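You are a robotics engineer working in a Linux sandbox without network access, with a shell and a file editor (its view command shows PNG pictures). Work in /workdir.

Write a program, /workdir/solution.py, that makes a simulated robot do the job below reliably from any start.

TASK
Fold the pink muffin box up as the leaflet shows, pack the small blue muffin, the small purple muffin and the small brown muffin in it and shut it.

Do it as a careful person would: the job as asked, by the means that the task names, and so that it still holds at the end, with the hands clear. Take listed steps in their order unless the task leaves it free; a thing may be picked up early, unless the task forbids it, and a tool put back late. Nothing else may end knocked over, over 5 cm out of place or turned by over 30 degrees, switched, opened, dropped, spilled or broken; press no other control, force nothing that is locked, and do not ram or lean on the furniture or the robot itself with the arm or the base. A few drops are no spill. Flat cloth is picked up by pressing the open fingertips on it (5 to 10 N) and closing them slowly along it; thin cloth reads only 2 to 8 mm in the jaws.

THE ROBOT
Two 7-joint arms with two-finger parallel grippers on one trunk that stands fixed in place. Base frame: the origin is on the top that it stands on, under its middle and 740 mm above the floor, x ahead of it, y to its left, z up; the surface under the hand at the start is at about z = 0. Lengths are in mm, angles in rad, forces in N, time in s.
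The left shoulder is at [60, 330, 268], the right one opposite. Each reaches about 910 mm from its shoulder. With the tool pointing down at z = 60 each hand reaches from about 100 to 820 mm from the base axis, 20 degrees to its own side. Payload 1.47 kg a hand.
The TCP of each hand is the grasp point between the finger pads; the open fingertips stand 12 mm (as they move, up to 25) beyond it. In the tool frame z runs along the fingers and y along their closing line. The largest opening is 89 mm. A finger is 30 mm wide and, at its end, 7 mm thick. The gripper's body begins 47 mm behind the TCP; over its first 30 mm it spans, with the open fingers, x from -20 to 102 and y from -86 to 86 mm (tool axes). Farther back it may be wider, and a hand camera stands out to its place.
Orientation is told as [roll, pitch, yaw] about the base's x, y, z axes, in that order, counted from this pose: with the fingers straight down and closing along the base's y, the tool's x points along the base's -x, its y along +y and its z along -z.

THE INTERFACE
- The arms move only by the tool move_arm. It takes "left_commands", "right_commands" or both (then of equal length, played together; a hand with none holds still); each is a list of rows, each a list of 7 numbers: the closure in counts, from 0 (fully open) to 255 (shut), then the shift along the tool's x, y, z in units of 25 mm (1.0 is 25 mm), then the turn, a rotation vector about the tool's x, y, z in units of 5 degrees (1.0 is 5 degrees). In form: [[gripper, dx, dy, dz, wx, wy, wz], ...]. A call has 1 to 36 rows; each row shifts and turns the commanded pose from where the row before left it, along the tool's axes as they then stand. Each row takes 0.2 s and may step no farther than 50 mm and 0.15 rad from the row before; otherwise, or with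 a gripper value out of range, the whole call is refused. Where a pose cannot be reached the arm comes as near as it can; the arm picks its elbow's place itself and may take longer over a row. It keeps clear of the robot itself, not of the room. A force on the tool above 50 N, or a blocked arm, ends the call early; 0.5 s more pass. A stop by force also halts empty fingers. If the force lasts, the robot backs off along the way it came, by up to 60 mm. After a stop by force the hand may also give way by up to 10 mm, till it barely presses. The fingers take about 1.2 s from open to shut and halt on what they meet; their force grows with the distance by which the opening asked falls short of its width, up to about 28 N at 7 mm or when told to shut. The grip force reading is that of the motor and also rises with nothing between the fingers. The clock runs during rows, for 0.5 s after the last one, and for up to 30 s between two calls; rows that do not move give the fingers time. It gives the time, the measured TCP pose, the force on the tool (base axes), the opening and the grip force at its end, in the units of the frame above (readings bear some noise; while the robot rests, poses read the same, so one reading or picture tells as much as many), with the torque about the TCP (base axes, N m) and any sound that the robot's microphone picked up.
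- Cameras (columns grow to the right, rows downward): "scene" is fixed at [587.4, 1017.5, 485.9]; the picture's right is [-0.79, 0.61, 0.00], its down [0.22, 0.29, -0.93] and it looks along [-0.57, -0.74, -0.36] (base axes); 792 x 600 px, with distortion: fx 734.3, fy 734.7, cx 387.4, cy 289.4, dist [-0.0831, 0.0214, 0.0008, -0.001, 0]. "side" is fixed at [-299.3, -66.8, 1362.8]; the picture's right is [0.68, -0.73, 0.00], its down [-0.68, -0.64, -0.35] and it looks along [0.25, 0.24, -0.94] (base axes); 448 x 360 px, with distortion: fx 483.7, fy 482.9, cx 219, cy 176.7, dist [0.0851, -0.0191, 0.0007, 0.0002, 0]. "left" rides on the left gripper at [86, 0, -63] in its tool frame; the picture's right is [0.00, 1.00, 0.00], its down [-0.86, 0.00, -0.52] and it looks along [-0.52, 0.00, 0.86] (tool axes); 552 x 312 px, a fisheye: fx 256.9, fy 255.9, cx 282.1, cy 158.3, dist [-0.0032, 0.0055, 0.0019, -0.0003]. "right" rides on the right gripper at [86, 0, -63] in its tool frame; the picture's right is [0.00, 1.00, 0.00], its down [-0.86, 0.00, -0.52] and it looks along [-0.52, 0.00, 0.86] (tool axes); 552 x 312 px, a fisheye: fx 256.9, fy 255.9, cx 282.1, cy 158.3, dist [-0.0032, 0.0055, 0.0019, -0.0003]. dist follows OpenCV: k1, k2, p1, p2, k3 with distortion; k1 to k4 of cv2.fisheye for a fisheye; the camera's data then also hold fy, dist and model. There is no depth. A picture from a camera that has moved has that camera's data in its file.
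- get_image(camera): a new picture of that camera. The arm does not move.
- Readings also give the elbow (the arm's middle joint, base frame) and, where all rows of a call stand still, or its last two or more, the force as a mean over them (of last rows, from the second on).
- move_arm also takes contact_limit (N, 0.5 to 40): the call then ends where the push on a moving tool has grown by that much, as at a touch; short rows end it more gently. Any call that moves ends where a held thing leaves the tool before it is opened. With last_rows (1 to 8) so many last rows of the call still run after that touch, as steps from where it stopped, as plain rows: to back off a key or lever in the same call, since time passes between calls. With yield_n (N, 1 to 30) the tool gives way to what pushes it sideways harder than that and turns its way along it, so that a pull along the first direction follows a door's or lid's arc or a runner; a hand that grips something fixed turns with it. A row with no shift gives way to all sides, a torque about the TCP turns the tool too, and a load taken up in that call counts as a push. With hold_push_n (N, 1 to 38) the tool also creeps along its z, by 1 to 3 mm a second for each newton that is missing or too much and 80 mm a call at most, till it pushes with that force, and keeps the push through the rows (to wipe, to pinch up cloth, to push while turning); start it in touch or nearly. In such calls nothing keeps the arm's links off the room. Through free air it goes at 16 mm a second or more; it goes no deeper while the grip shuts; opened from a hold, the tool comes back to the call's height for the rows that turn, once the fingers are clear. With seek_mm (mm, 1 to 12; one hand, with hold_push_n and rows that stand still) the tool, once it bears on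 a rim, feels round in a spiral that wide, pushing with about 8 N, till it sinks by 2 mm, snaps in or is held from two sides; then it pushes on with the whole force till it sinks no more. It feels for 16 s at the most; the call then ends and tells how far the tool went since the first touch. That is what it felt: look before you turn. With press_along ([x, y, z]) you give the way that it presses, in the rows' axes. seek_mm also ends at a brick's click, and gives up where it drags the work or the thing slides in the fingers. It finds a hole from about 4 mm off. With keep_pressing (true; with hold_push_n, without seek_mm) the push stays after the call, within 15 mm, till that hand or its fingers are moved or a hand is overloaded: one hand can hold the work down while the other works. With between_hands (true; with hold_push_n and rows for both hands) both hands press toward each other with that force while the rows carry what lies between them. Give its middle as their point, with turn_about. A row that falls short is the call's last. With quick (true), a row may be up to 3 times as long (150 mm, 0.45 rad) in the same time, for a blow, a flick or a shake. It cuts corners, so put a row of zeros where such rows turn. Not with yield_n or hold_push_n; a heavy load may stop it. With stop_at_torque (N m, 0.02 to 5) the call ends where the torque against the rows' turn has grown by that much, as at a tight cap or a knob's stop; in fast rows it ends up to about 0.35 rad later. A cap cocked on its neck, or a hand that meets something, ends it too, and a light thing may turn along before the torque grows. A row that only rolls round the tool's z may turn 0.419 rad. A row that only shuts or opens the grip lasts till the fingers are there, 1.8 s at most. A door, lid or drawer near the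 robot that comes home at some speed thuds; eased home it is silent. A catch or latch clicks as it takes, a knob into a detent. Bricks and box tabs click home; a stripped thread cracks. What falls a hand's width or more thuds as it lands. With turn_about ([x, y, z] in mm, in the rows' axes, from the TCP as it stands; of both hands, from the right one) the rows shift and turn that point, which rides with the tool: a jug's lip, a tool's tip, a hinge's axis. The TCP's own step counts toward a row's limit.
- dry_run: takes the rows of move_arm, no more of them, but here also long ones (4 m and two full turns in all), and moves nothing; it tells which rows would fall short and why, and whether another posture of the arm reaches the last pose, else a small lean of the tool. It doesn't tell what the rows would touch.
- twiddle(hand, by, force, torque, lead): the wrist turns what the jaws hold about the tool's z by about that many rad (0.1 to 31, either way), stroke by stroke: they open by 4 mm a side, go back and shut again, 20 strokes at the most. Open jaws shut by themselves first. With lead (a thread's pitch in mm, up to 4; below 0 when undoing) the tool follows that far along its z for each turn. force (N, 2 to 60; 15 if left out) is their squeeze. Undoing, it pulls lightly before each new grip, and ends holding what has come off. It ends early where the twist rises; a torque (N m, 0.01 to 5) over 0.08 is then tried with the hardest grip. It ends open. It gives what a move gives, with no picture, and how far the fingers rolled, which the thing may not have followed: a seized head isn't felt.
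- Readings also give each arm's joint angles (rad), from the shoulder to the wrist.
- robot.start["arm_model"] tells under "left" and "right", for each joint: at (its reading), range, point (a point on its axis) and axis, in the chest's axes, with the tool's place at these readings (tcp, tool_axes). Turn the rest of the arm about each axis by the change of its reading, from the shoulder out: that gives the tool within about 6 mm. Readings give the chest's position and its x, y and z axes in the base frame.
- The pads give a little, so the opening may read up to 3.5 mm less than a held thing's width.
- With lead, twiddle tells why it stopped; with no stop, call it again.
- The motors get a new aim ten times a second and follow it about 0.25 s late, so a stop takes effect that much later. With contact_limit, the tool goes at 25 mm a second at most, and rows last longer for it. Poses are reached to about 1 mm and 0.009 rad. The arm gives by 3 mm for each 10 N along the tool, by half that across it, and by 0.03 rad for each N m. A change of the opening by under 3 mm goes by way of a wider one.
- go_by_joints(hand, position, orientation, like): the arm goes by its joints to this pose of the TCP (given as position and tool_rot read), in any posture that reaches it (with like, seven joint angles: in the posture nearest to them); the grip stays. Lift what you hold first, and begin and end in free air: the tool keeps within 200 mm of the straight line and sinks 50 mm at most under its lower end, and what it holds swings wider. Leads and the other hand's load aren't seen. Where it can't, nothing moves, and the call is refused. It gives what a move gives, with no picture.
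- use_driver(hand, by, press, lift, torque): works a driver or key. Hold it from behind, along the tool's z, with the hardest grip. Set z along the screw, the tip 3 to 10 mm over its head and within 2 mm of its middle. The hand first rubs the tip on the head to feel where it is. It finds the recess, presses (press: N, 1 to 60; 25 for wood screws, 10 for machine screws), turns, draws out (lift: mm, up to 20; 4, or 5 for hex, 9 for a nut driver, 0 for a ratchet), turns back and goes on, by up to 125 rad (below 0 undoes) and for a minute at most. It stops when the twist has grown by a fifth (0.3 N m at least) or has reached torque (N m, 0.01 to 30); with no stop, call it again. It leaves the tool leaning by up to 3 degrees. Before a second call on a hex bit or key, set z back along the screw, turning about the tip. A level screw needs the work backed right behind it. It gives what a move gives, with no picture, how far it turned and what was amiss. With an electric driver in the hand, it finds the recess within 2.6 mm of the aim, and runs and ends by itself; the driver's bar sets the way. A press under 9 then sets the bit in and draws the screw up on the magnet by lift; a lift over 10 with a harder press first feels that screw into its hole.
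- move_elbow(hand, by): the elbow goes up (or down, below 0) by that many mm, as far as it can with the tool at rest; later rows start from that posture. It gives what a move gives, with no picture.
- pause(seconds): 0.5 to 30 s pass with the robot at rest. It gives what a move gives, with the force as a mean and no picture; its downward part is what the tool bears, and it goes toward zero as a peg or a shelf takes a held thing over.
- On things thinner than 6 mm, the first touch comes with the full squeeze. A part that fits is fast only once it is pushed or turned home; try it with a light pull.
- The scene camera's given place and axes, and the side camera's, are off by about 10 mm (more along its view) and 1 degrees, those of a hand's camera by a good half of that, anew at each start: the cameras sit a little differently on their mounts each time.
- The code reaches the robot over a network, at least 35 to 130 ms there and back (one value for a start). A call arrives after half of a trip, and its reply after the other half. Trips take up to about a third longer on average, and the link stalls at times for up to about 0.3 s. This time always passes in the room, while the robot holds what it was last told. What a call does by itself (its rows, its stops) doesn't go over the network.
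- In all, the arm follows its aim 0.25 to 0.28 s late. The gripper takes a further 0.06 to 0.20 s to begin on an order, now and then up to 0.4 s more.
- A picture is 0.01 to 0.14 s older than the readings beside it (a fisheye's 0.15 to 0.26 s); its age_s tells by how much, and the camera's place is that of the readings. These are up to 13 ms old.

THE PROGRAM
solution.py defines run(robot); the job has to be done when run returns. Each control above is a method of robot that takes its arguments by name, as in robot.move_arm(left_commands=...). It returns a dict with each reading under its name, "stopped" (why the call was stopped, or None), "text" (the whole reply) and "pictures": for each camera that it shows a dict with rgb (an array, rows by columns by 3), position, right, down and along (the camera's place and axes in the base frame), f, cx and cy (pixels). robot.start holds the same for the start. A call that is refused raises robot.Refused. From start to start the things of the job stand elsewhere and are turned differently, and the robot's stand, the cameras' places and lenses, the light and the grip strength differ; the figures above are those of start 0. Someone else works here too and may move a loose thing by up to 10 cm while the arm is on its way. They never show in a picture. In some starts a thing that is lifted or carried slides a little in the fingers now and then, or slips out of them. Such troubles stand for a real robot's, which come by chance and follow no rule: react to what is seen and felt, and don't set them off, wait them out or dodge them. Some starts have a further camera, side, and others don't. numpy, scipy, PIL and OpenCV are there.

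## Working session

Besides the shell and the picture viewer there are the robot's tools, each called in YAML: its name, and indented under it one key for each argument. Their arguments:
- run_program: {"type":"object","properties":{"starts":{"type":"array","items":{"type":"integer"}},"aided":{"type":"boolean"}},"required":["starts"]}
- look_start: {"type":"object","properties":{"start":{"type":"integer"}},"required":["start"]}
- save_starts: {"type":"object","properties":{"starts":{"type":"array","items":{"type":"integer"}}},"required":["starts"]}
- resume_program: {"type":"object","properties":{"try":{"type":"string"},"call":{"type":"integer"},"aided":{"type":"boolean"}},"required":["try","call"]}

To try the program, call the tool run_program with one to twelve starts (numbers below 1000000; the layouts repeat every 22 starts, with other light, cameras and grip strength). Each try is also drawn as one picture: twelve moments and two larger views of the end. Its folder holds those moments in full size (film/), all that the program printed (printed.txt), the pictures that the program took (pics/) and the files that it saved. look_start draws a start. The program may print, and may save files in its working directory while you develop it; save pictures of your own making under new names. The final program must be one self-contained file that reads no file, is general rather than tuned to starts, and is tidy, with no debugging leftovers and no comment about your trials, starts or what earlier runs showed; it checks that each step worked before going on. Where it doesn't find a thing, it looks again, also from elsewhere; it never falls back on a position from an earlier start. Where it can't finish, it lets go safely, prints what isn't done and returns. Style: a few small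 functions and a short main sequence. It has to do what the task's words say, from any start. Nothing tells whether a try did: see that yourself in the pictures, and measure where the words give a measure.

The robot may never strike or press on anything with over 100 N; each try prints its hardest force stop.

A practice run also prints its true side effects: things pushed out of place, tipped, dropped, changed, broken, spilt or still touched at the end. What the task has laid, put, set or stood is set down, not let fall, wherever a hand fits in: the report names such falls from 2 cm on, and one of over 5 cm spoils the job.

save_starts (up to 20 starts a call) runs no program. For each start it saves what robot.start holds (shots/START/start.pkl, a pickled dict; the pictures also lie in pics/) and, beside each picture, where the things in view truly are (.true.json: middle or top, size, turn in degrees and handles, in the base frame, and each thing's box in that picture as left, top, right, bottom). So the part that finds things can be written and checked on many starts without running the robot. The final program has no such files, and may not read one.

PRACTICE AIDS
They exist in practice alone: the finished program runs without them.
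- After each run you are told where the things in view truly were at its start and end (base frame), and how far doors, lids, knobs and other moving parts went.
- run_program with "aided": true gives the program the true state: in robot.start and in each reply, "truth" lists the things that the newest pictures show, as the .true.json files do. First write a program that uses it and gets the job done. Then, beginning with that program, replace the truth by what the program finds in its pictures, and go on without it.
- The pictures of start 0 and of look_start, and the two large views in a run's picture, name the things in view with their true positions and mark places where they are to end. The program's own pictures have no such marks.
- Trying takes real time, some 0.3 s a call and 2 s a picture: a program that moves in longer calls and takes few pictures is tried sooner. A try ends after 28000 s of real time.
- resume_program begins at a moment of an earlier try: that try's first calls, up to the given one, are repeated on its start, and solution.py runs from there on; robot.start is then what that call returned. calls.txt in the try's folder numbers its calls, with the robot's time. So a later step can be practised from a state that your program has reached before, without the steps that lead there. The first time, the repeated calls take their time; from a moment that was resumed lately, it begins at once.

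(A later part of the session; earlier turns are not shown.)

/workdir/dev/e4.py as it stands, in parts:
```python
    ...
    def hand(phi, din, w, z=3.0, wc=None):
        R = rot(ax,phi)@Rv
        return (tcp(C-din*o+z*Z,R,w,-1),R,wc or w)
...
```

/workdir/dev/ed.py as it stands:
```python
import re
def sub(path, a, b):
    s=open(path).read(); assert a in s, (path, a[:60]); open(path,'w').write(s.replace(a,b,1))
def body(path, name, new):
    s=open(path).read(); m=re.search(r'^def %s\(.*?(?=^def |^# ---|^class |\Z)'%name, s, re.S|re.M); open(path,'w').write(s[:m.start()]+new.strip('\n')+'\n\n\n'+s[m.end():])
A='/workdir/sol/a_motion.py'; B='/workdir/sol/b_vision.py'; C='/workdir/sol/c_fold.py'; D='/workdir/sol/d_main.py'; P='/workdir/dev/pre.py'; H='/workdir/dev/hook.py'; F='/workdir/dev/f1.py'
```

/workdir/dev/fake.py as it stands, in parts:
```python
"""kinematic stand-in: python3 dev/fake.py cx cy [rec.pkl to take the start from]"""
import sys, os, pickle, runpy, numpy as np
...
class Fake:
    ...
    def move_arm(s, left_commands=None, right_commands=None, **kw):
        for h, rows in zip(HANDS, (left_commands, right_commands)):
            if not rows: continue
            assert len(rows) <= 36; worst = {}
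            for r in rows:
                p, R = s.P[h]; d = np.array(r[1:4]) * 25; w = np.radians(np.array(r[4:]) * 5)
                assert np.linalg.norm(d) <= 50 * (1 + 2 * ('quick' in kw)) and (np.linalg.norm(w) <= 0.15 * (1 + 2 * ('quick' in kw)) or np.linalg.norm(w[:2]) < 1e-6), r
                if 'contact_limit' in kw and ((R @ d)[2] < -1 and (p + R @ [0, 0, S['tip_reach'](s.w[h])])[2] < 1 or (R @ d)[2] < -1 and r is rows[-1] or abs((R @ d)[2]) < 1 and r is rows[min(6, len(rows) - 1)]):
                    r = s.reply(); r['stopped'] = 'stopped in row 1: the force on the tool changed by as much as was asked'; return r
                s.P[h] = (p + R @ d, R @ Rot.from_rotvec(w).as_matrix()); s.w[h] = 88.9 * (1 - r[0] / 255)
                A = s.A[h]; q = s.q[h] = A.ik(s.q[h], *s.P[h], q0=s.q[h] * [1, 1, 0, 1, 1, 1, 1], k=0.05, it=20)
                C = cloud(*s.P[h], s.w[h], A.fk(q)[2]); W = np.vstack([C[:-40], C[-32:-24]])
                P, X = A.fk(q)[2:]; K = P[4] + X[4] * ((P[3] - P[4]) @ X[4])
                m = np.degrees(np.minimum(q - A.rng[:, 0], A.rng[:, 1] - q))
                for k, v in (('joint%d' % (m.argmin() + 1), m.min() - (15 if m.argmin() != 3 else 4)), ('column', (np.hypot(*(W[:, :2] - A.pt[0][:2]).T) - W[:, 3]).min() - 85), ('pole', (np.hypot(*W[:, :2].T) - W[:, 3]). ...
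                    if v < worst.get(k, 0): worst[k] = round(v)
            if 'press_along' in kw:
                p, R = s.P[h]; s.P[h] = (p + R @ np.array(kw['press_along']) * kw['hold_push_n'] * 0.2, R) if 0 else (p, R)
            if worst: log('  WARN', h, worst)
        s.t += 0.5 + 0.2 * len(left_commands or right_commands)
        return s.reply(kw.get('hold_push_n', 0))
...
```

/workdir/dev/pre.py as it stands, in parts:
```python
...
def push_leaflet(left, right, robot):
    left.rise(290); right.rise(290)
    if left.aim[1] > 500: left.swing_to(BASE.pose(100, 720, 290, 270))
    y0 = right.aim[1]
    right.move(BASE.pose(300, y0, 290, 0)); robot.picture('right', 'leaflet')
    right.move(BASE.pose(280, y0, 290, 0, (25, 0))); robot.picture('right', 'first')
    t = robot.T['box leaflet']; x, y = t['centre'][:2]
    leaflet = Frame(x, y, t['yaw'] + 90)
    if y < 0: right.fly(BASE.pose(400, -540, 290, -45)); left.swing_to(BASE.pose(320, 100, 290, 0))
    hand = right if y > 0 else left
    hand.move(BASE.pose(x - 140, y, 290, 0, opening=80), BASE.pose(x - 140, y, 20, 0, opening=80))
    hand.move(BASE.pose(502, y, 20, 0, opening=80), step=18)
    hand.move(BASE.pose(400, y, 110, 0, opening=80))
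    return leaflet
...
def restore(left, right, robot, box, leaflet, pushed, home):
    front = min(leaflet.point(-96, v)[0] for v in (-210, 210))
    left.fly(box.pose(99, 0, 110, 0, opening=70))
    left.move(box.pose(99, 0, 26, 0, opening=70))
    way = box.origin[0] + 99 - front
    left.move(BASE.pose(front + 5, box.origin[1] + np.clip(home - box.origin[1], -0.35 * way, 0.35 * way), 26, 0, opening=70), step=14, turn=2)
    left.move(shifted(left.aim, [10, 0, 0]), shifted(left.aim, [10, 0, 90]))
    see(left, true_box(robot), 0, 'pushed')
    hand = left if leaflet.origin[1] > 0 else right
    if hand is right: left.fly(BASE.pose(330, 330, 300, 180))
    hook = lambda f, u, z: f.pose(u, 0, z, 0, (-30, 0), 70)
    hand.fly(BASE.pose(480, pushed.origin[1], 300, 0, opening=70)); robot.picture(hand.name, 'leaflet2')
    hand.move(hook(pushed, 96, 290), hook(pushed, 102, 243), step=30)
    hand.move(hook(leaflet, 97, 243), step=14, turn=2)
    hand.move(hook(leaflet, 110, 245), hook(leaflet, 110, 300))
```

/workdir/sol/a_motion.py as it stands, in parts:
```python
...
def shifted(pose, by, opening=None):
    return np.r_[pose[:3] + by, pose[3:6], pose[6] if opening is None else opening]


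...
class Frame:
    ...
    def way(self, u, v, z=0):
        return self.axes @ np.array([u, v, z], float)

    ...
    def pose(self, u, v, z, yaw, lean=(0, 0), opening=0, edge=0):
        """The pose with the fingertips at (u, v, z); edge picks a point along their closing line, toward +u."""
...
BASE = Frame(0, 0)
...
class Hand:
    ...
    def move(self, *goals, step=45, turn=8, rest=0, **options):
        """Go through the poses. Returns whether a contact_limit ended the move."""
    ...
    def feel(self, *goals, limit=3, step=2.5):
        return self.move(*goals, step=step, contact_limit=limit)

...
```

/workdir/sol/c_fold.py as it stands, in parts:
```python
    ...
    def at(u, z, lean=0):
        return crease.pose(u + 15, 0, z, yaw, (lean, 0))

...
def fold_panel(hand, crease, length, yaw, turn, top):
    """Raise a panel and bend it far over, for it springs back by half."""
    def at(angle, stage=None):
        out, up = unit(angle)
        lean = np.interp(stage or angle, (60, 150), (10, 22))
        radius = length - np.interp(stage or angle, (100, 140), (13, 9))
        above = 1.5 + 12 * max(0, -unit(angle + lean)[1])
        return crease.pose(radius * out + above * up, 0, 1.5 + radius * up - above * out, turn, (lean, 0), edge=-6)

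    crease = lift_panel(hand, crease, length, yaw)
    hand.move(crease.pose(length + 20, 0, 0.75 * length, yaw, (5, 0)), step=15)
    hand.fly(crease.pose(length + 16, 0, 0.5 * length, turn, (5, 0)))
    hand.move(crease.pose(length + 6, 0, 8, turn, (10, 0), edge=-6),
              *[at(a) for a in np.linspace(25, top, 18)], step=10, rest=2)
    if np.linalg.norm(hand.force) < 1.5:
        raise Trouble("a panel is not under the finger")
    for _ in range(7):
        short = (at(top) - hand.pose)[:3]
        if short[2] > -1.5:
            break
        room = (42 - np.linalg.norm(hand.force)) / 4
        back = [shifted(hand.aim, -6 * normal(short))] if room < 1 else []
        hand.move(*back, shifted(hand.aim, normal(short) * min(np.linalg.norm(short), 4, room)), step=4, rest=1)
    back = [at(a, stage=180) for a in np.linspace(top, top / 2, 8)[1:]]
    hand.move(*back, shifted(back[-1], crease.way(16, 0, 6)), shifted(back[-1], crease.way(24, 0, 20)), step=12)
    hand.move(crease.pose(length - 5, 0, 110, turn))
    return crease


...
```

View /workdir/v/a.png

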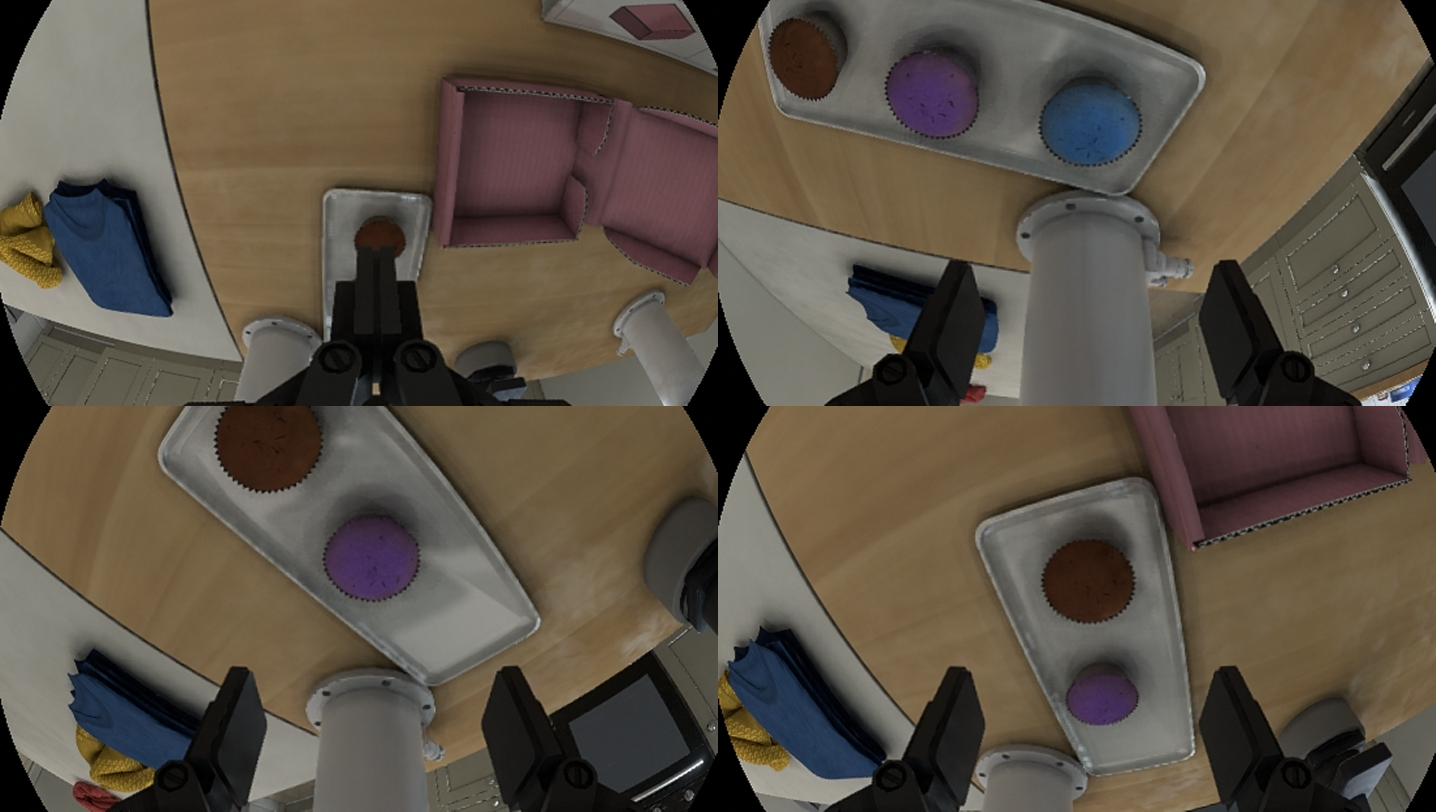

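```bash
cd /workdir; cat > /tmp/e.py <<'E'
import sys; sys.path.insert(0,'dev')
from ed import *
sub(C,'''    hand.move(*back, shifted(back[-1], crease.way(16, 0, 6)), shifted(back[-1], crease.way(24, 0, 20)), step=12)
''','''    hand.move(*back, shifted(at(top / 2, stage=80), crease.way(18, 0, 8)), step=12)
''')
sub(P,'''    hand.move(BASE.pose(502, y, 20, 0, opening=80), step=18)
''','''    hand.move(BASE.pose(470, y, 20, 0, opening=80), step=18)
    hand.feel(BASE.pose(502, y, 20, 0, opening=80), limit=5, step=5)
''')
sub(P,'''    hand.move(hook(pushed, 96, 290), hook(pushed, 102, 243), step=30)
    hand.move(hook(leaflet, 97, 243), step=14, turn=2)
    hand.move(hook(leaflet, 110, 245), hook(leaflet, 110, 300))
''','''    hand.move(hook(pushed, 60, 290), step=30)
    hand.feel(hook(pushed, 78, 280), hook(pushed, 78, 250), limit=10, step=5)
    hand.move(hook(leaflet, 90, 250), step=14, turn=2)
    hand.move(hook(leaflet, 100, 252), hook(leaflet, 100, 300))
''')
sub('dev/fake.py',"if 'contact_limit' in kw and (","if kw.get('contact_limit', 99) < 5 and (")
E
python3 /tmp/e.py; dev/mk f1; dev/chk 0 3 5 2>&1 | grep -v 'GAP 1[56]'
```

```text
== 0
time 545
== 3
time 549
== 5
time 545
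  WARN right {'joint4': -5, 'column': -5} >> #228 fold_panel R[ 360. -218. 7.2] w8 |
  WARN left {'pole': -18} >> #282 swing_to L[ 69. 122. 120.1] w82 |
  WARN left {'joint4': -3, 'pole': -9} >> #285 pick_muffin L[ 69.1 122. 16.9] w52 
  WARN left {'joint4': -2, 'pole': -9} >> #286 pick_muffin L[ 69.1 122. 101.9] w52
  WARN left {'pole': 0} >> #287 swing_to L[437.1 14. 105.9] w52 |
```

run_program:
  starts: [0,6,1,9,3,12,5,7]
  aided: true

```text
start 0: the program ran to its end; ended at 823 s after 420 calls; force stops 0; side effects: none; picture: runs/051_start0/film.png
truly, at the start (base frame, mm): pink muffin box middle [194.0, 155.0, 2.0], turned 176.0 degrees; small blue muffin middle [206.0, 473.0, 21.0], turned -111.0 degrees; pink muffin box inside top [194.0, 153.0, 3.0], turned 176.0 degrees; small purple muffin middle [121.0, 497.0, 21.0], turned -41.0 degrees; small brown muffin middle [42.0, 537.0, 21.0], turned 29.0 degrees; box leaflet middle [417.0, 121.0, 133.0], turned -92.0 degrees; pink muffin box left back ear middle [289.0, 41.0, 2.0], turned to 0.0 degrees (shut 90.0, open 0.0); pink muffin box left side middle [296.0, 148.0, 2.0], turned to -0.0 degrees (shut 90.0, open 0.0); pink muffin box left lid wing middle [271.0, -64.0, 2.0], turned to 0.0 degrees (shut 90.0, open 0.0); pink muffin box back wall middle [187.0, 48.0, 2.0], turned to -0.0 degrees (shut 90.0, open 0.0); pink muffin box left front ear middle [303.0, 255.0, 2.0], turned to -0.0 degrees (shut 90.0, open 0.0); pink muffin box lid middle [180.0, -54.0, 2.0], turned to 0.0 degrees (shut 90.0, open 0.0); folded blue t-shirt middle [292.0, 871.0, 31.0], turned -89.0 degrees; long platter middle [123.0, 501.0, 6.0], turned 69.0 degrees; folded navy t-shirt middle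 [295.0, 875.0, 10.0], turned -91.0 degrees; pink muffin box front wall middle [202.0, 262.0, 2.0], turned to -0.0 degrees (shut 90.0, open 0.0)
truly, at the end (base frame, mm): pink muffin box middle [225.0, 210.0, 2.0], turned -180.0 degrees; small blue muffin middle [194.0, 234.0, 20.0], turned -155.0 degrees; pink muffin box inside top [225.0, 208.0, 3.0], turned -180.0 degrees; small purple muffin middle [256.0, 234.0, 20.0], turned -111.0 degrees; small brown muffin middle [226.0, 177.0, 20.0], turned -156.0 degrees; box leaflet middle [426.0, 123.0, 133.0], turned -92.0 degrees; pink muffin box left lid wing middle [296.0, 128.0, 116.0], turned to 92.1 degrees (shut 90.0, open 0.0); pink muffin box lid flap middle [225.0, 140.0, 199.0], turned to 60.2 degrees (shut 90.0, open 0.0); pink muffin box lid middle [225.0, 108.0, 116.0], turned to 49.8 degrees (shut 90.0, open 0.0); pink muffin box left side middle [301.0, 210.0, 27.0], turned to 89.8 degrees (shut 90.0, open 0.0); pink muffin box left back ear middle [273.0, 131.0, 27.0], turned to 89.3 degrees (shut 90.0, open 0.0); pink muffin box right lid wing middle [152.0, 128.0, 116.0], turned to 88.4 degrees (shut 90.0, open 0.0); pink muffin box back wall middle [225.0, 111.0, 21.0], turned to 49.7 degrees (shut 90.0, open 0.0); pink muffin box left front ear middle [272.0, 288.0, 27.0], turned to 89.6 degrees (shut 90.0, open 0.0); pink muffin box wall top middle [225.0, 288.0, 53.0], turned to 85.6 degrees (shut 90.0, open 0.0); pink muffin box inner wall middle [225.0, 284.0, 28.0], turned to 93.6 degrees (shut 90.0, open 0.0)
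truly, parts that move: pink muffin box left back ear turns from 90 (shut) to 0 (open) degrees: 0 at the start, -73.5 to 170.2 on the way, 89.3 at the end; pink muffin box left side turns from 90 (shut) to 0 (open) degrees: -0 at the start, -0 to 159.6 on the way, 89.8 at the end; pink muffin box left lid wing turns from 90 (shut) to 0 (open) degrees: 0 at the start, 0 to 172 on the way, 92.1 at the end; pink muffin box back wall turns from 90 (shut) to 0 (open) degrees: -0 at the start, -1.4 to 90.5 on the way, 49.7 at the end; pink muffin box left front ear turns from 90 (shut) to 0 (open) degrees: -0 at the start, -73.5 to 169.4 on the way, 89.6 at the end; pink muffin box lid turns from 90 (shut) to 0 (open) degrees: 0 at the start, -0.7 to 87.6 on the way, 49.8 at the end; pink muffin box front wall turns from 90 (shut) to 0 (open) degrees: -0 at the start, -0.1 to 90.6 on the way, 89.5 at the end; pink muffin box lid flap turns from 90 (shut) to 0 (open) degrees: 0 at the start, 0 to 129.8 on the way, 60.2 at the end

start 6: the program ran to its end; ended at 867 s after 457 calls; force stops 0; side effects: none; picture: runs/051_start6/film.png
truly, at the start (base frame, mm): pink muffin box middle [152.0, 137.0, 2.0], turned -164.0 degrees; small blue muffin middle [105.0, 538.0, 21.0], turned 73.0 degrees; pink muffin box inside top [152.0, 136.0, 3.0], turned -164.0 degrees; small purple muffin middle [191.0, 520.0, 21.0], turned 143.0 degrees; small brown muffin middle [273.0, 487.0, 21.0], turned -147.0 degrees; box leaflet middle [423.0, 119.0, 133.0], turned -77.0 degrees; pink muffin box left back ear middle [279.0, 62.0, 2.0], turned to 0.0 degrees (shut 90.0, open 0.0); pink muffin box left lid wing middle [297.0, -42.0, 2.0], turned to 0.0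 degrees (shut 90.0, open 0.0); pink muffin box left side middle [250.0, 165.0, 2.0], turned to -0.0 degrees (shut 90.0, open 0.0); pink muffin box back wall middle [181.0, 34.0, 2.0], turned to -0.0 degrees (shut 90.0, open 0.0); folded blue t-shirt middle [292.0, 871.0, 31.0], turned -89.0 degrees; pink muffin box lid middle [208.0, -64.0, 2.0], turned to 0.0 degrees (shut 90.0, open 0.0); long platter middle [190.0, 516.0, 6.0], turned -107.0 degrees; folded navy t-shirt middle [295.0, 875.0, 10.0], turned -91.0 degrees; pink muffin box left front ear middle [221.0, 268.0, 2.0], turned to -0.0 degrees (shut 90.0, open 0.0); pink muffin box lid flap middle [235.0, -158.0, 2.0], turned to 0.0 degrees (shut 90.0, open 0.0)
truly, at the end (base frame, mm): pink muffin box middle [188.0, 196.0, 2.0], turned -172.0 degrees; small blue muffin middle [222.0, 224.0, 20.0], turned 0.0 degrees; pink muffin box inside top [189.0, 194.0, 3.0], turned -172.0 degrees; small purple muffin middle [154.0, 218.0, 20.0], turned 94.0 degrees; small brown muffin middle [195.0, 163.0, 20.0], turned 95.0 degrees; box leaflet middle [436.0, 99.0, 133.0], turned -77.0 degrees; pink muffin box left lid wing middle [273.0, 117.0, 117.0], turned to 88.4 degrees (shut 90.0, open 0.0); pink muffin box lid flap middle [200.0, 112.0, 201.0], turned to 59.8 degrees (shut 90.0, open 0.0); pink muffin box lid middle [204.0, 87.0, 116.0], turned to 47.2 degrees (shut 90.0, open 0.0); pink muffin box left side middle [264.0, 206.0, 27.0], turned to 90.5 degrees (shut 90.0, open 0.0); pink muffin box left back ear middle [247.0, 125.0, 27.0], turned to 89.4 degrees (shut 90.0, open 0.0); pink muffin box back wall middle [202.0, 98.0, 21.0], turned to 47.7 degrees (shut 90.0, open 0.0); pink muffin box left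 front ear middle [224.0, 280.0, 27.0], turned to 89.6 degrees (shut 90.0, open 0.0); pink muffin box right lid wing middle [129.0, 97.0, 117.0], turned to 88.4 degrees (shut 90.0, open 0.0); pink muffin box wall top middle [177.0, 273.0, 53.0], turned to 85.1 degrees (shut 90.0, open 0.0)
truly, parts that move: pink muffin box left back ear turns from 90 (shut) to 0 (open) degrees: 0 at the start, -73.7 to 170.7 on the way, 89.4 at the end; pink muffin box left lid wing turns from 90 (shut) to 0 (open) degrees: 0 at the start, 0 to 169 on the way, 88.4 at the end; pink muffin box left side turns from 90 (shut) to 0 (open) degrees: -0 at the start, -0 to 159.7 on the way, 90.5 at the end; pink muffin box back wall turns from 90 (shut) to 0 (open) degrees: -0 at the start, -2 to 90.5 on the way, 47.7 at the end; pink muffin box lid turns from 90 (shut) to 0 (open) degrees: 0 at the start, -0.7 to 86.2 on the way, 47.2 at the end; pink muffin box left front ear turns from 90 (shut) to 0 (open) degrees: -0 at the start, -73.7 to 169.8 on the way, 89.6 at the end; pink muffin box lid flap turns from 90 (shut) to 0 (open) degrees: 0 at the start, 0 to 121 on the way, 59.8 at the end; pink muffin box right back ear turns from 90 (shut) to 0 (open) degrees: 0 at the start, -75 to 172 on the way, 88.7 at the end

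start 1: the program ran to its end; ended at 829 s after 419 calls; force stops 0; side effects: none; picture: runs/051_start1/film.png
truly, at the start (base frame, mm): pink muffin box middle [126.0, 154.0, 2.0], turned 166.0 degrees; small blue muffin middle [213.0, 589.0, 21.0], turned 33.0 degrees; pink muffin box inside top [126.0, 153.0, 3.0], turned 166.0 degrees; small purple muffin middle [268.0, 519.0, 21.0], turned 103.0 degrees; small brown muffin middle [309.0, 441.0, 21.0], turned 173.0 degrees; box leaflet middle [396.0, 110.0, 133.0], turned -89.0 degrees; folded blue t-shirt middle [292.0, 871.0, 31.0], turned -89.0 degrees; pink muffin box left side middle [225.0, 130.0, 2.0], turned to -0.0 degrees (shut 90.0, open 0.0); pink muffin box left back ear middle [199.0, 26.0, 2.0], turned to 0.0 degrees (shut 90.0, open 0.0); folded navy t-shirt middle [295.0, 875.0, 10.0], turned -91.0 degrees; long platter middle [264.0, 517.0, 6.0], turned -147.0 degrees; pink muffin box left front ear middle [251.0, 234.0, 2.0], turned to -0.0 degrees (shut 90.0, open 0.0)
truly, at the end (base frame, mm): pink muffin box middle [209.0, 201.0, 2.0], turned -180.0 degrees; small blue muffin middle [211.0, 168.0, 20.0], turned -116.0 degrees; pink muffin box inside top [209.0, 199.0, 3.0], turned -180.0 degrees; small purple muffin middle [177.0, 225.0, 20.0], turned 60.0 degrees; small brown muffin middle [243.0, 227.0, 20.0], turned 148.0 degrees; box leaflet middle [404.0, 110.0, 133.0], turned -89.0 degrees; pink muffin box left lid wing middle [281.0, 120.0, 115.0], turned to 90.3 degrees (shut 90.0, open 0.0); pink muffin box lid flap middle [209.0, 134.0, 187.0], turned to 89.8 degrees (shut 90.0, open 0.0); pink muffin box lid middle [209.0, 100.0, 115.0],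 turned to 51.3 degrees (shut 90.0, open 0.0); pink muffin box left side middle [285.0, 202.0, 27.0], turned to 89.6 degrees (shut 90.0, open 0.0); pink muffin box left back ear middle [257.0, 122.0, 27.0], turned to 88.2 degrees (shut 90.0, open 0.0); pink muffin box right lid wing middle [137.0, 120.0, 115.0], turned to 91.2 degrees (shut 90.0, open 0.0); pink muffin box back wall middle [209.0, 103.0, 21.0], turned to 49.1 degrees (shut 90.0, open 0.0); pink muffin box left front ear middle [256.0, 280.0, 27.0], turned to 89.6 degrees (shut 90.0, open 0.0); pink muffin box wall top middle [208.0, 280.0, 53.0], turned to 86.1 degrees (shut 90.0, open 0.0); pink muffin box inner wall middle [208.0, 276.0, 28.0], turned to 93.1 degrees (shut 90.0, open 0.0)
truly, parts that move: pink muffin box left side turns from 90 (shut) to 0 (open) degrees: -0 at the start, -0 to 159.9 on the way, 89.6 at the end; pink muffin box left back ear turns from 90 (shut) to 0 (open) degrees: 0 at the start, -73.8 to 169.4 on the way, 88.2 at the end; pink muffin box left front ear turns from 90 (shut) to 0 (open) degrees: -0 at the start, -73.9 to 169.5 on the way, 89.6 at the end; pink muffin box left lid wing turns from 90 (shut) to 0 (open) degrees: 0 at the start, 0 to 170.6 on the way, 90.3 at the end; pink muffin box back wall turns from 90 (shut) to 0 (open) degrees: -0 at the start, -2.4 to 90.5 on the way, 49.1 at the end; pink muffin box lid turns from 90 (shut) to 0 (open) degrees: 0 at the start, -0.6 to 92 on the way, 51.3 at the end; pink muffin box front wall turns from 90 (shut) to 0 (open) degrees: -0 at the start, -0.1 to 90.6 on the way, 89.5 at the end; pink muffin box wall top turns from 90 (shut) to 0 (open) degrees: -0 at the start, -0.3 to 89.9 on the way, 86.1 at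 the end

start 9: the program ran to its end; ended at 842 s after 431 calls; force stops 0; side effects: none; picture: runs/051_start9/film.png
truly, at the start (base frame, mm): pink muffin box middle [138.0, 141.0, 2.0], turned 174.0 degrees; small blue muffin middle [52.0, 567.0, 21.0], turned 79.0 degrees; pink muffin box inside top [138.0, 139.0, 3.0], turned 174.0 degrees; small purple muffin middle [139.0, 557.0, 21.0], turned 149.0 degrees; small brown muffin middle [224.0, 533.0, 21.0], turned -141.0 degrees; box leaflet middle [416.0, 230.0, 133.0], turned -96.0 degrees; pink muffin box left back ear middle [228.0, 24.0, 2.0], turned to 0.0 degrees (shut 90.0, open 0.0); pink muffin box left side middle [240.0, 130.0, 2.0], turned to -0.0 degrees (shut 90.0, open 0.0); pink muffin box left lid wing middle [206.0, -80.0, 2.0], turned to 0.0 degrees (shut 90.0, open 0.0); pink muffin box left front ear middle [251.0, 237.0, 2.0], turned to -0.0 degrees (shut 90.0, open 0.0); pink muffin box back wall middle [126.0, 34.0, 2.0], turned to -0.0 degrees (shut 90.0, open 0.0); long platter middle [139.0, 553.0, 6.0], turned -101.0 degrees; pink muffin box lid middle [115.0, -67.0, 2.0], turned to 0.0 degrees (shut 90.0, open 0.0); folded blue t-shirt middle [292.0, 871.0, 31.0], turned -89.0 degrees; pink muffin box front wall middle [149.0, 248.0, 2.0], turned to -0.0 degrees (shut 90.0, open 0.0); folded navy t-shirt middle [295.0, 875.0, 10.0], turned -91.0 degrees
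truly, at the end (base frame, mm): pink muffin box middle [210.0, 205.0, 2.0], turned -180.0 degrees; small blue muffin middle [242.0, 230.0, 20.0], turned -13.0 degrees; pink muffin box inside top [210.0, 204.0, 3.0], turned -180.0 degrees; small purple muffin middle [179.0, 229.0, 20.0], turned 77.0 degrees; small brown muffin middle [210.0, 173.0, 20.0], turned 78.0 degrees; box leaflet middle [425.0, 236.0, 133.0], turned -96.0 degrees; pink muffin box left lid wing middle [282.0, 123.0, 116.0], turned to 91.4 degrees (shut 90.0, open 0.0); pink muffin box lid flap middle [210.0, 134.0, 200.0], turned to 58.1 degrees (shut 90.0, open 0.0); pink muffin box left side middle [287.0, 205.0, 27.0], turned to 89.9 degrees (shut 90.0, open 0.0); pink muffin box lid middle [210.0, 103.0, 116.0], turned to 49.6 degrees (shut 90.0, open 0.0); pink muffin box left front ear middle [257.0, 284.0, 27.0], turned to 89.6 degrees (shut 90.0, open 0.0); pink muffin box left back ear middle [258.0, 127.0, 27.0], turned to 89.4 degrees (shut 90.0, open 0.0); pink muffin box wall top middle [210.0, 284.0, 53.0], turned to 86.1 degrees (shut 90.0, open 0.0); pink muffin box inner wall middle [210.0, 280.0, 28.0], turned to 93.1 degrees (shut 90.0, open 0.0); pink muffin box front wall middle [210.0, 287.0, 27.0], turned to 89.5 degrees (shut 90.0, open 0.0); pink muffin box right lid wing middle [137.0, 122.0, 116.0], turned to 87.7 degrees (shut 90.0, open 0.0)
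truly, parts that move: pink muffin box left back ear turns from 90 (shut) to 0 (open) degrees: 0 at the start, -72.4 to 170.5 on the way, 89.4 at the end; pink muffin box left side turns from 90 (shut) to 0 (open) degrees: -0 at the start, -0 to 159.4 on the way, 89.9 at the end; pink muffin box left lid wing turns from 90 (shut) to 0 (open) degrees: 0 at the start, 0 to 172 on the way, 91.4 at the end; pink muffin box left front ear turns from 90 (shut) to 0 (open) degrees: -0 at the start, -72.4 to 172 on the way, 89.6 at the end; pink muffin box back wall turns from 90 (shut) to 0 (open) degrees: -0 at the start, -1.9 to 90.5 on the way, 49.4 at the end; pink muffin box lid turns from 90 (shut) to 0 (open) degrees: 0 at the start, -0.7 to 87.4 on the way, 49.6 at the end; pink muffin box front wall turns from 90 (shut) to 0 (open) degrees: -0 at the start, -0.1 to 90.6 on the way, 89.5 at the end; pink muffin box wall top turns from 90 (shut) to 0 (open) degrees: -0 at the start, -0.4 to 90.1 on the way, 86.1 at the end

start 3: the program ran to its end; ended at 881 s after 443 calls; force stops 0; side effects: none; picture: runs/051_start3/film.png
truly, at the start (base frame, mm): pink muffin box middle [74.0, -149.0, 2.0], turned 174.0 degrees; small blue muffin middle [98.0, 196.0, 21.0], turned 83.0 degrees; pink muffin box inside top [74.0, -151.0, 3.0], turned 174.0 degrees; small purple muffin middle [187.0, 193.0, 21.0], turned 153.0 degrees; small brown muffin middle [273.0, 174.0, 21.0], turned -137.0 degrees; box leaflet middle [336.0, -176.0, 133.0], turned -89.0 degrees; pink muffin box left front ear middle [187.0, -53.0, 2.0], turned to -0.0 degrees (shut 90.0, open 0.0); pink muffin box left side middle [176.0, -160.0, 2.0], turned to -0.0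 degrees (shut 90.0, open 0.0); pink muffin box left back ear middle [165.0, -266.0, 2.0], turned to 0.0 degrees (shut 90.0, open 0.0); long platter middle [186.0, 189.0, 6.0], turned -97.0 degrees; pink muffin box front wall middle [85.0, -42.0, 2.0], turned to -0.0 degrees (shut 90.0, open 0.0); pink muffin box wall top middle [88.0, -14.0, 2.0], turned to -0.0 degrees (shut 90.0, open 0.0); pink muffin box inner wall middle [91.0, 15.0, 2.0], turned to 0.0 degrees (shut 90.0, open 0.0); pink muffin box back wall middle [63.0, -256.0, 2.0], turned to -0.0 degrees (shut 90.0, open 0.0); pink muffin box left lid wing middle [144.0, -370.0, 2.0], turned to 0.0 degrees (shut 90.0, open 0.0)
truly, at the end (base frame, mm): pink muffin box middle [148.0, -23.0, 2.0], turned 180.0 degrees; small blue muffin middle [182.0, 0.0, 20.0], turned 164.0 degrees; pink muffin box inside top [148.0, -24.0, 3.0], turned 180.0 degrees; small purple muffin middle [118.0, 2.0, 20.0], turned -167.0 degrees; small brown muffin middle [149.0, -56.0, 20.0], turned 155.0 degrees; box leaflet middle [345.0, -176.0, 133.0], turned -89.0 degrees; pink muffin box left lid wing middle [219.0, -118.0, 119.0], turned to 92.1 degrees (shut 90.0, open 0.0); pink muffin box lid flap middle [148.0, -118.0, 200.0], turned to 67.0 degrees (shut 90.0, open 0.0); pink muffin box lid middle [148.0, -138.0, 116.0], turned to 42.5 degrees (shut 90.0, open 0.0); long platter middle [186.0, 198.0, 6.0], turned -94.0 degrees; pink muffin box left back ear middle [196.0, -101.0, 27.0], turned to 89.4 degrees (shut 90.0, open 0.0); pink muffin box left side middle [225.0, -23.0, 27.0], turned to 89.8 degrees (shut 90.0, open 0.0); folded blue t-shirt middle [242.0, 571.0, 31.0], turned -89.0 degrees; pink muffin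 box right lid wing middle [77.0, -118.0, 119.0], turned to 92.4 degrees (shut 90.0, open 0.0); folded navy t-shirt middle [245.0, 575.0, 10.0], turned -91.0 degrees; pink muffin box back wall middle [148.0, -121.0, 21.0], turned to 47.9 degrees (shut 90.0, open 0.0)
truly, parts that move: pink muffin box left front ear turns from 90 (shut) to 0 (open) degrees: -0 at the start, -73.6 to 169.5 on the way, 89.6 at the end; pink muffin box left side turns from 90 (shut) to 0 (open) degrees: -0 at the start, -0 to 159.7 on the way, 89.8 at the end; pink muffin box left back ear turns from 90 (shut) to 0 (open) degrees: 0 at the start, -73.6 to 171 on the way, 89.4 at the end; pink muffin box front wall turns from 90 (shut) to 0 (open) degrees: -0 at the start, -0.1 to 90.6 on the way, 89.4 at the end; pink muffin box wall top turns from 90 (shut) to 0 (open) degrees: -0 at the start, -0.3 to 90.4 on the way, 87.9 at the end; pink muffin box inner wall turns from 90 (shut) to 0 (open) degrees: 0 at the start, 0 to 144.8 on the way, 91.2 at the end; pink muffin box back wall turns from 90 (shut) to 0 (open) degrees: -0 at the start, -2.1 to 90.5 on the way, 47.9 at the end; pink muffin box left lid wing turns from 90 (shut) to 0 (open) degrees: 0 at the start, 0 to 171.4 on the way, 92.1 at the end

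start 12: the program ran to its end; ended at 880 s after 445 calls; force stops 0; side effects: none; picture: runs/051_start12/film.png
truly, at the start (base frame, mm): pink muffin box middle [170.0, -159.0, 2.0], turned 169.0 degrees; small blue muffin middle [365.0, 186.0, 21.0], turned -72.0 degrees; pink muffin box inside top [170.0, -161.0, 3.0], turned 169.0 degrees; small purple muffin middle [284.0, 152.0, 21.0], turned -2.0 degrees; small brown muffin middle [197.0, 133.0, 21.0], turned 68.0 degrees; box leaflet middle [418.0, -223.0, 133.0], turned -100.0 degrees; long platter middle [282.0, 156.0, 6.0], turned 108.0 degrees; pink muffin box left side middle [270.0, -179.0, 2.0], turned to -0.0 degrees (shut 90.0, open 0.0); pink muffin box left back ear middle [249.0, -284.0, 2.0], turned to 0.0 degrees (shut 90.0, open 0.0); pink muffin box left front ear middle [291.0, -74.0, 2.0], turned to -0.0 degrees (shut 90.0, open 0.0); pink muffin box left lid wing middle [218.0, -386.0, 2.0], turned to 0.0 degrees (shut 90.0, open 0.0); pink muffin box back wall middle [149.0, -265.0, 2.0], turned to -0.0 degrees (shut 90.0, open 0.0); pink muffin box front wall middle [191.0, -54.0, 2.0], turned to -0.0 degrees (shut 90.0, open 0.0); pink muffin box wall top middle [197.0, -26.0, 2.0], turned to -0.0 degrees (shut 90.0, open 0.0); pink muffin box inner wall middle [202.0, 2.0, 2.0], turned to 0.0 degrees (shut 90.0, open 0.0); pink muffin box lid middle [129.0, -365.0, 2.0], turned to 0.0 degrees (shut 90.0, open 0.0)
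truly, at the end (base frame, mm): pink muffin box middle [199.0, -42.0, 2.0], turned -180.0 degrees; small blue muffin middle [201.0, -76.0, 20.0], turned -142.0 degrees; pink muffin box inside top [199.0, -44.0, 3.0], turned -180.0 degrees; small purple muffin middle [169.0, -18.0, 20.0], turned 17.0 degrees; small brown muffin middle [234.0, -19.0, 20.0], turned 88.0 degrees; box leaflet middle [429.0, -210.0, 133.0], turned -100.0 degrees; pink muffin box left lid wing middle [271.0, -137.0, 119.0], turned to 92.0 degrees (shut 90.0, open 0.0); pink muffin box lid flap middle [200.0, -135.0, 198.0], turned to 73.6 degrees (shut 90.0, open 0.0); long platter middle [282.0, 156.0, 6.0], turned 108.0 degrees; pink muffin box lid middle [200.0, -157.0, 116.0], turned to 43.4 degrees (shut 90.0, open 0.0); folded blue t-shirt middle [292.0, 571.0, 31.0], turned -89.0 degrees; folded navy t-shirt middle [295.0, 575.0, 10.0], turned -91.0 degrees; pink muffin box left back ear middle [248.0, -120.0, 27.0], turned to 89.3 degrees (shut 90.0, open 0.0); pink muffin box left side middle [276.0, -41.0, 27.0], turned to 89.9 degrees (shut 90.0, open 0.0); pink muffin box wall top middle [199.0, 37.0, 53.0], turned to 86.6 degrees (shut 90.0, open 0.0); pink muffin box left front ear middle [246.0, 37.0, 27.0], turned to 89.6 degrees (shut 90.0, open 0.0)
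truly, parts that move: pink muffin box left side turns from 90 (shut) to 0 (open) degrees: -0 at the start, -0 to 160.4 on the way, 89.9 at the end; pink muffin box left back ear turns from 90 (shut) to 0 (open) degrees: 0 at the start, -76.1 to 169.5 on the way, 89.3 at the end; pink muffin box left front ear turns from 90 (shut) to 0 (open) degrees: -0 at the start, -76.1 to 170.2 on the way, 89.6 at the end; pink muffin box left lid wing turns from 90 (shut) to 0 (open) degrees: 0 at the start, 0 to 171.4 on the way, 92 at the end; pink muffin box back wall turns from 90 (shut) to 0 (open) degrees: -0 at the start, -2.3 to 90.5 on the way, 47.5 at the end; pink muffin box front wall turns from 90 (shut) to 0 (open) degrees: -0 at the start, -0.1 to 90.6 on the way, 89.4 at the end; pink muffin box wall top turns from 90 (shut) to 0 (open) degrees: -0 at the start, -0.4 to 90 on the way, 86.6 at the end; pink muffin box inner wall turns from 90 (shut) to 0 (open) degrees: 0 at the start, -0.6 to 153 on the way, 92.5 at the end

start 5: the program ran to its end; ended at 875 s after 451 calls; force stops 0; side effects: none; picture: runs/051_start5/film.png
truly, at the start (base frame, mm): pink muffin box middle [133.0, -162.0, 2.0], turned 178.0 degrees; small blue muffin middle [69.0, 122.0, 21.0], turned 97.0 degrees; pink muffin box inside top [133.0, -163.0, 3.0], turned 178.0 degrees; small purple muffin middle [156.0, 140.0, 21.0], turned 167.0 degrees; small brown muffin middle [244.0, 142.0, 21.0], turned -123.0 degrees; box leaflet middle [411.0, -202.0, 133.0], turned -91.0 degrees; pink muffin box left side middle [235.0, -164.0, 2.0], turned to -0.0 degrees (shut 90.0, open 0.0); pink muffin box left front ear middle [238.0, -57.0, 2.0], turned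 to -0.0 degrees (shut 90.0, open 0.0); pink muffin box left back ear middle [232.0, -271.0, 2.0], turned to 0.0 degrees (shut 90.0, open 0.0); pink muffin box front wall middle [136.0, -54.0, 2.0], turned to -0.0 degrees (shut 90.0, open 0.0); pink muffin box wall top middle [137.0, -25.0, 2.0], turned to -0.0 degrees (shut 90.0, open 0.0); pink muffin box back wall middle [130.0, -269.0, 2.0], turned to -0.0 degrees (shut 90.0, open 0.0); long platter middle [156.0, 136.0, 6.0], turned -83.0 degrees; pink muffin box left lid wing middle [219.0, -376.0, 2.0], turned to 0.0 degrees (shut 90.0, open 0.0); pink muffin box inner wall middle [138.0, 3.0, 2.0], turned to 0.0 degrees (shut 90.0, open 0.0); folded blue t-shirt middle [292.0, 571.0, 31.0], turned -89.0 degrees
truly, at the end (base frame, mm): pink muffin box middle [223.0, -41.0, 2.0], turned 180.0 degrees; small blue muffin middle [259.0, -15.0, 20.0], turned 116.0 degrees; pink muffin box inside top [223.0, -43.0, 3.0], turned 180.0 degrees; small purple muffin middle [192.0, -15.0, 20.0], turned -174.0 degrees; small brown muffin middle [224.0, -74.0, 20.0], turned 168.0 degrees; box leaflet middle [422.0, -202.0, 133.0], turned -91.0 degrees; pink muffin box left lid wing middle [296.0, -127.0, 117.0], turned to 88.5 degrees (shut 90.0, open 0.0); pink muffin box lid flap middle [223.0, -119.0, 201.0], turned to 57.8 degrees (shut 90.0, open 0.0); pink muffin box lid middle [223.0, -147.0, 116.0], turned to 48.0 degrees (shut 90.0, open 0.0); folded blue t-shirt middle [292.0, 571.0, 31.0], turned -89.0 degrees; pink muffin box left back ear middle [272.0, -120.0, 27.0], turned to 89.1 degrees (shut 90.0, open 0.0); pink muffin box left side middle [300.0, -41.0, 27.0], turned to 89.6 degrees (shut 90.0,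 open 0.0); folded navy t-shirt middle [295.0, 575.0, 10.0], turned -91.0 degrees; pink muffin box right lid wing middle [151.0, -127.0, 117.0], turned to 89.9 degrees (shut 90.0, open 0.0); pink muffin box back wall middle [223.0, -139.0, 21.0], turned to 48.8 degrees (shut 90.0, open 0.0); long platter middle [156.0, 136.0, 6.0], turned -83.0 degrees
truly, parts that move: pink muffin box left side turns from 90 (shut) to 0 (open) degrees: -0 at the start, -0 to 159.5 on the way, 89.6 at the end; pink muffin box left front ear turns from 90 (shut) to 0 (open) degrees: -0 at the start, -72.9 to 169.8 on the way, 89.6 at the end; pink muffin box left back ear turns from 90 (shut) to 0 (open) degrees: 0 at the start, -72.9 to 169.8 on the way, 89.1 at the end; pink muffin box front wall turns from 90 (shut) to 0 (open) degrees: -0 at the start, -0.3 to 90.5 on the way, 89.4 at the end; pink muffin box wall top turns from 90 (shut) to 0 (open) degrees: -0 at the start, -0.3 to 89.6 on the way, 86.5 at the end; pink muffin box back wall turns from 90 (shut) to 0 (open) degrees: -0 at the start, -1.7 to 90.5 on the way, 48.8 at the end; pink muffin box left lid wing turns from 90 (shut) to 0 (open) degrees: 0 at the start, 0 to 169.5 on the way, 88.5 at the end; pink muffin box inner wall turns from 90 (shut) to 0 (open) degrees: 0 at the start, -0.3 to 154.5 on the way, 92.7 at the end

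start 7: the program ran to its end; ended at 881 s after 450 calls; force stops 0; side effects: none; picture: runs/051_start7/film.png
truly, at the start (base frame, mm): pink muffin box middle [161.0, -194.0, 2.0], turned 180.0 degrees; small blue muffin middle [365.0, 224.0, 21.0], turned -65.0 degrees; pink muffin box inside top [161.0, -195.0, 3.0], turned 180.0 degrees; small purple muffin middle [289.0, 179.0, 21.0], turned 5.0 degrees; small brown muffin middle [205.0, 150.0, 21.0], turned 75.0 degrees; box leaflet middle [403.0, -168.0, 133.0], turned -93.0 degrees; long platter middle [287.0, 183.0, 6.0], turned 115.0 degrees; pink muffin box left front ear middle [263.0, -86.0, 2.0], turned to -0.0 degrees (shut 90.0, open 0.0); pink muffin box left side middle [263.0, -194.0, 2.0], turned to -0.0 degrees (shut 90.0, open 0.0)
truly, at the end (base frame, mm): pink muffin box middle [207.0, -27.0, 2.0], turned 180.0 degrees; small blue muffin middle [208.0, -60.0, 20.0], turned -137.0 degrees; pink muffin box inside top [207.0, -29.0, 3.0], turned 180.0 degrees; small purple muffin middle [177.0, -1.0, 20.0], turned 23.0 degrees; small brown muffin middle [241.0, -4.0, 20.0], turned 97.0 degrees; box leaflet middle [412.0, -164.0, 133.0], turned -93.0 degrees; pink muffin box left lid wing middle [278.0, -121.0, 119.0], turned to 91.2 degrees (shut 90.0, open 0.0); pink muffin box lid flap middle [207.0, -117.0, 192.0], turned to 89.9 degrees (shut 90.0, open 0.0); pink muffin box lid middle [207.0, -140.0, 116.0], turned to 43.9 degrees (shut 90.0, open 0.0); long platter middle [286.0, 184.0, 6.0], turned 115.0 degrees; pink muffin box left back ear middle [255.0, -106.0, 27.0], turned to 89.4 degrees (shut 90.0, open 0.0); folded blue t-shirt middle [292.0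, 571.0, 31.0], turned -89.0 degrees; pink muffin box left side middle [284.0, -28.0, 27.0], turned to 90.1 degrees (shut 90.0, open 0.0); folded navy t-shirt middle [295.0, 575.0, 10.0], turned -91.0 degrees; pink muffin box wall top middle [208.0, 51.0, 53.0], turned to 87.1 degrees (shut 90.0, open 0.0); pink muffin box right lid wing middle [135.0, -120.0, 119.0], turned to 89.1 degrees (shut 90.0, open 0.0)
truly, parts that move: pink muffin box left front ear turns from 90 (shut) to 0 (open) degrees: -0 at the start, -73.6 to 169.7 on the way, 89.6 at the end; pink muffin box left side turns from 90 (shut) to 0 (open) degrees: -0 at the start, -0 to 159.8 on the way, 90.1 at the end; pink muffin box front wall turns from 90 (shut) to 0 (open) degrees: -0 at the start, -0.1 to 90.6 on the way, 89.4 at the end; pink muffin box wall top turns from 90 (shut) to 0 (open) degrees: -0 at the start, -0.3 to 90.1 on the way, 87.1 at the end; pink muffin box inner wall turns from 90 (shut) to 0 (open) degrees: 0 at the start, 0 to 147.3 on the way, 92.1 at the end; pink muffin box left back ear turns from 90 (shut) to 0 (open) degrees: 0 at the start, -73.6 to 169.8 on the way, 89.4 at the end; pink muffin box back wall turns from 90 (shut) to 0 (open) degrees: -0 at the start, -1.9 to 90.5 on the way, 47.9 at the end; pink muffin box right front ear turns from 90 (shut) to 0 (open) degrees: -0 at the start, -75.9 to 170.2 on the way, 89.6 at the end
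```

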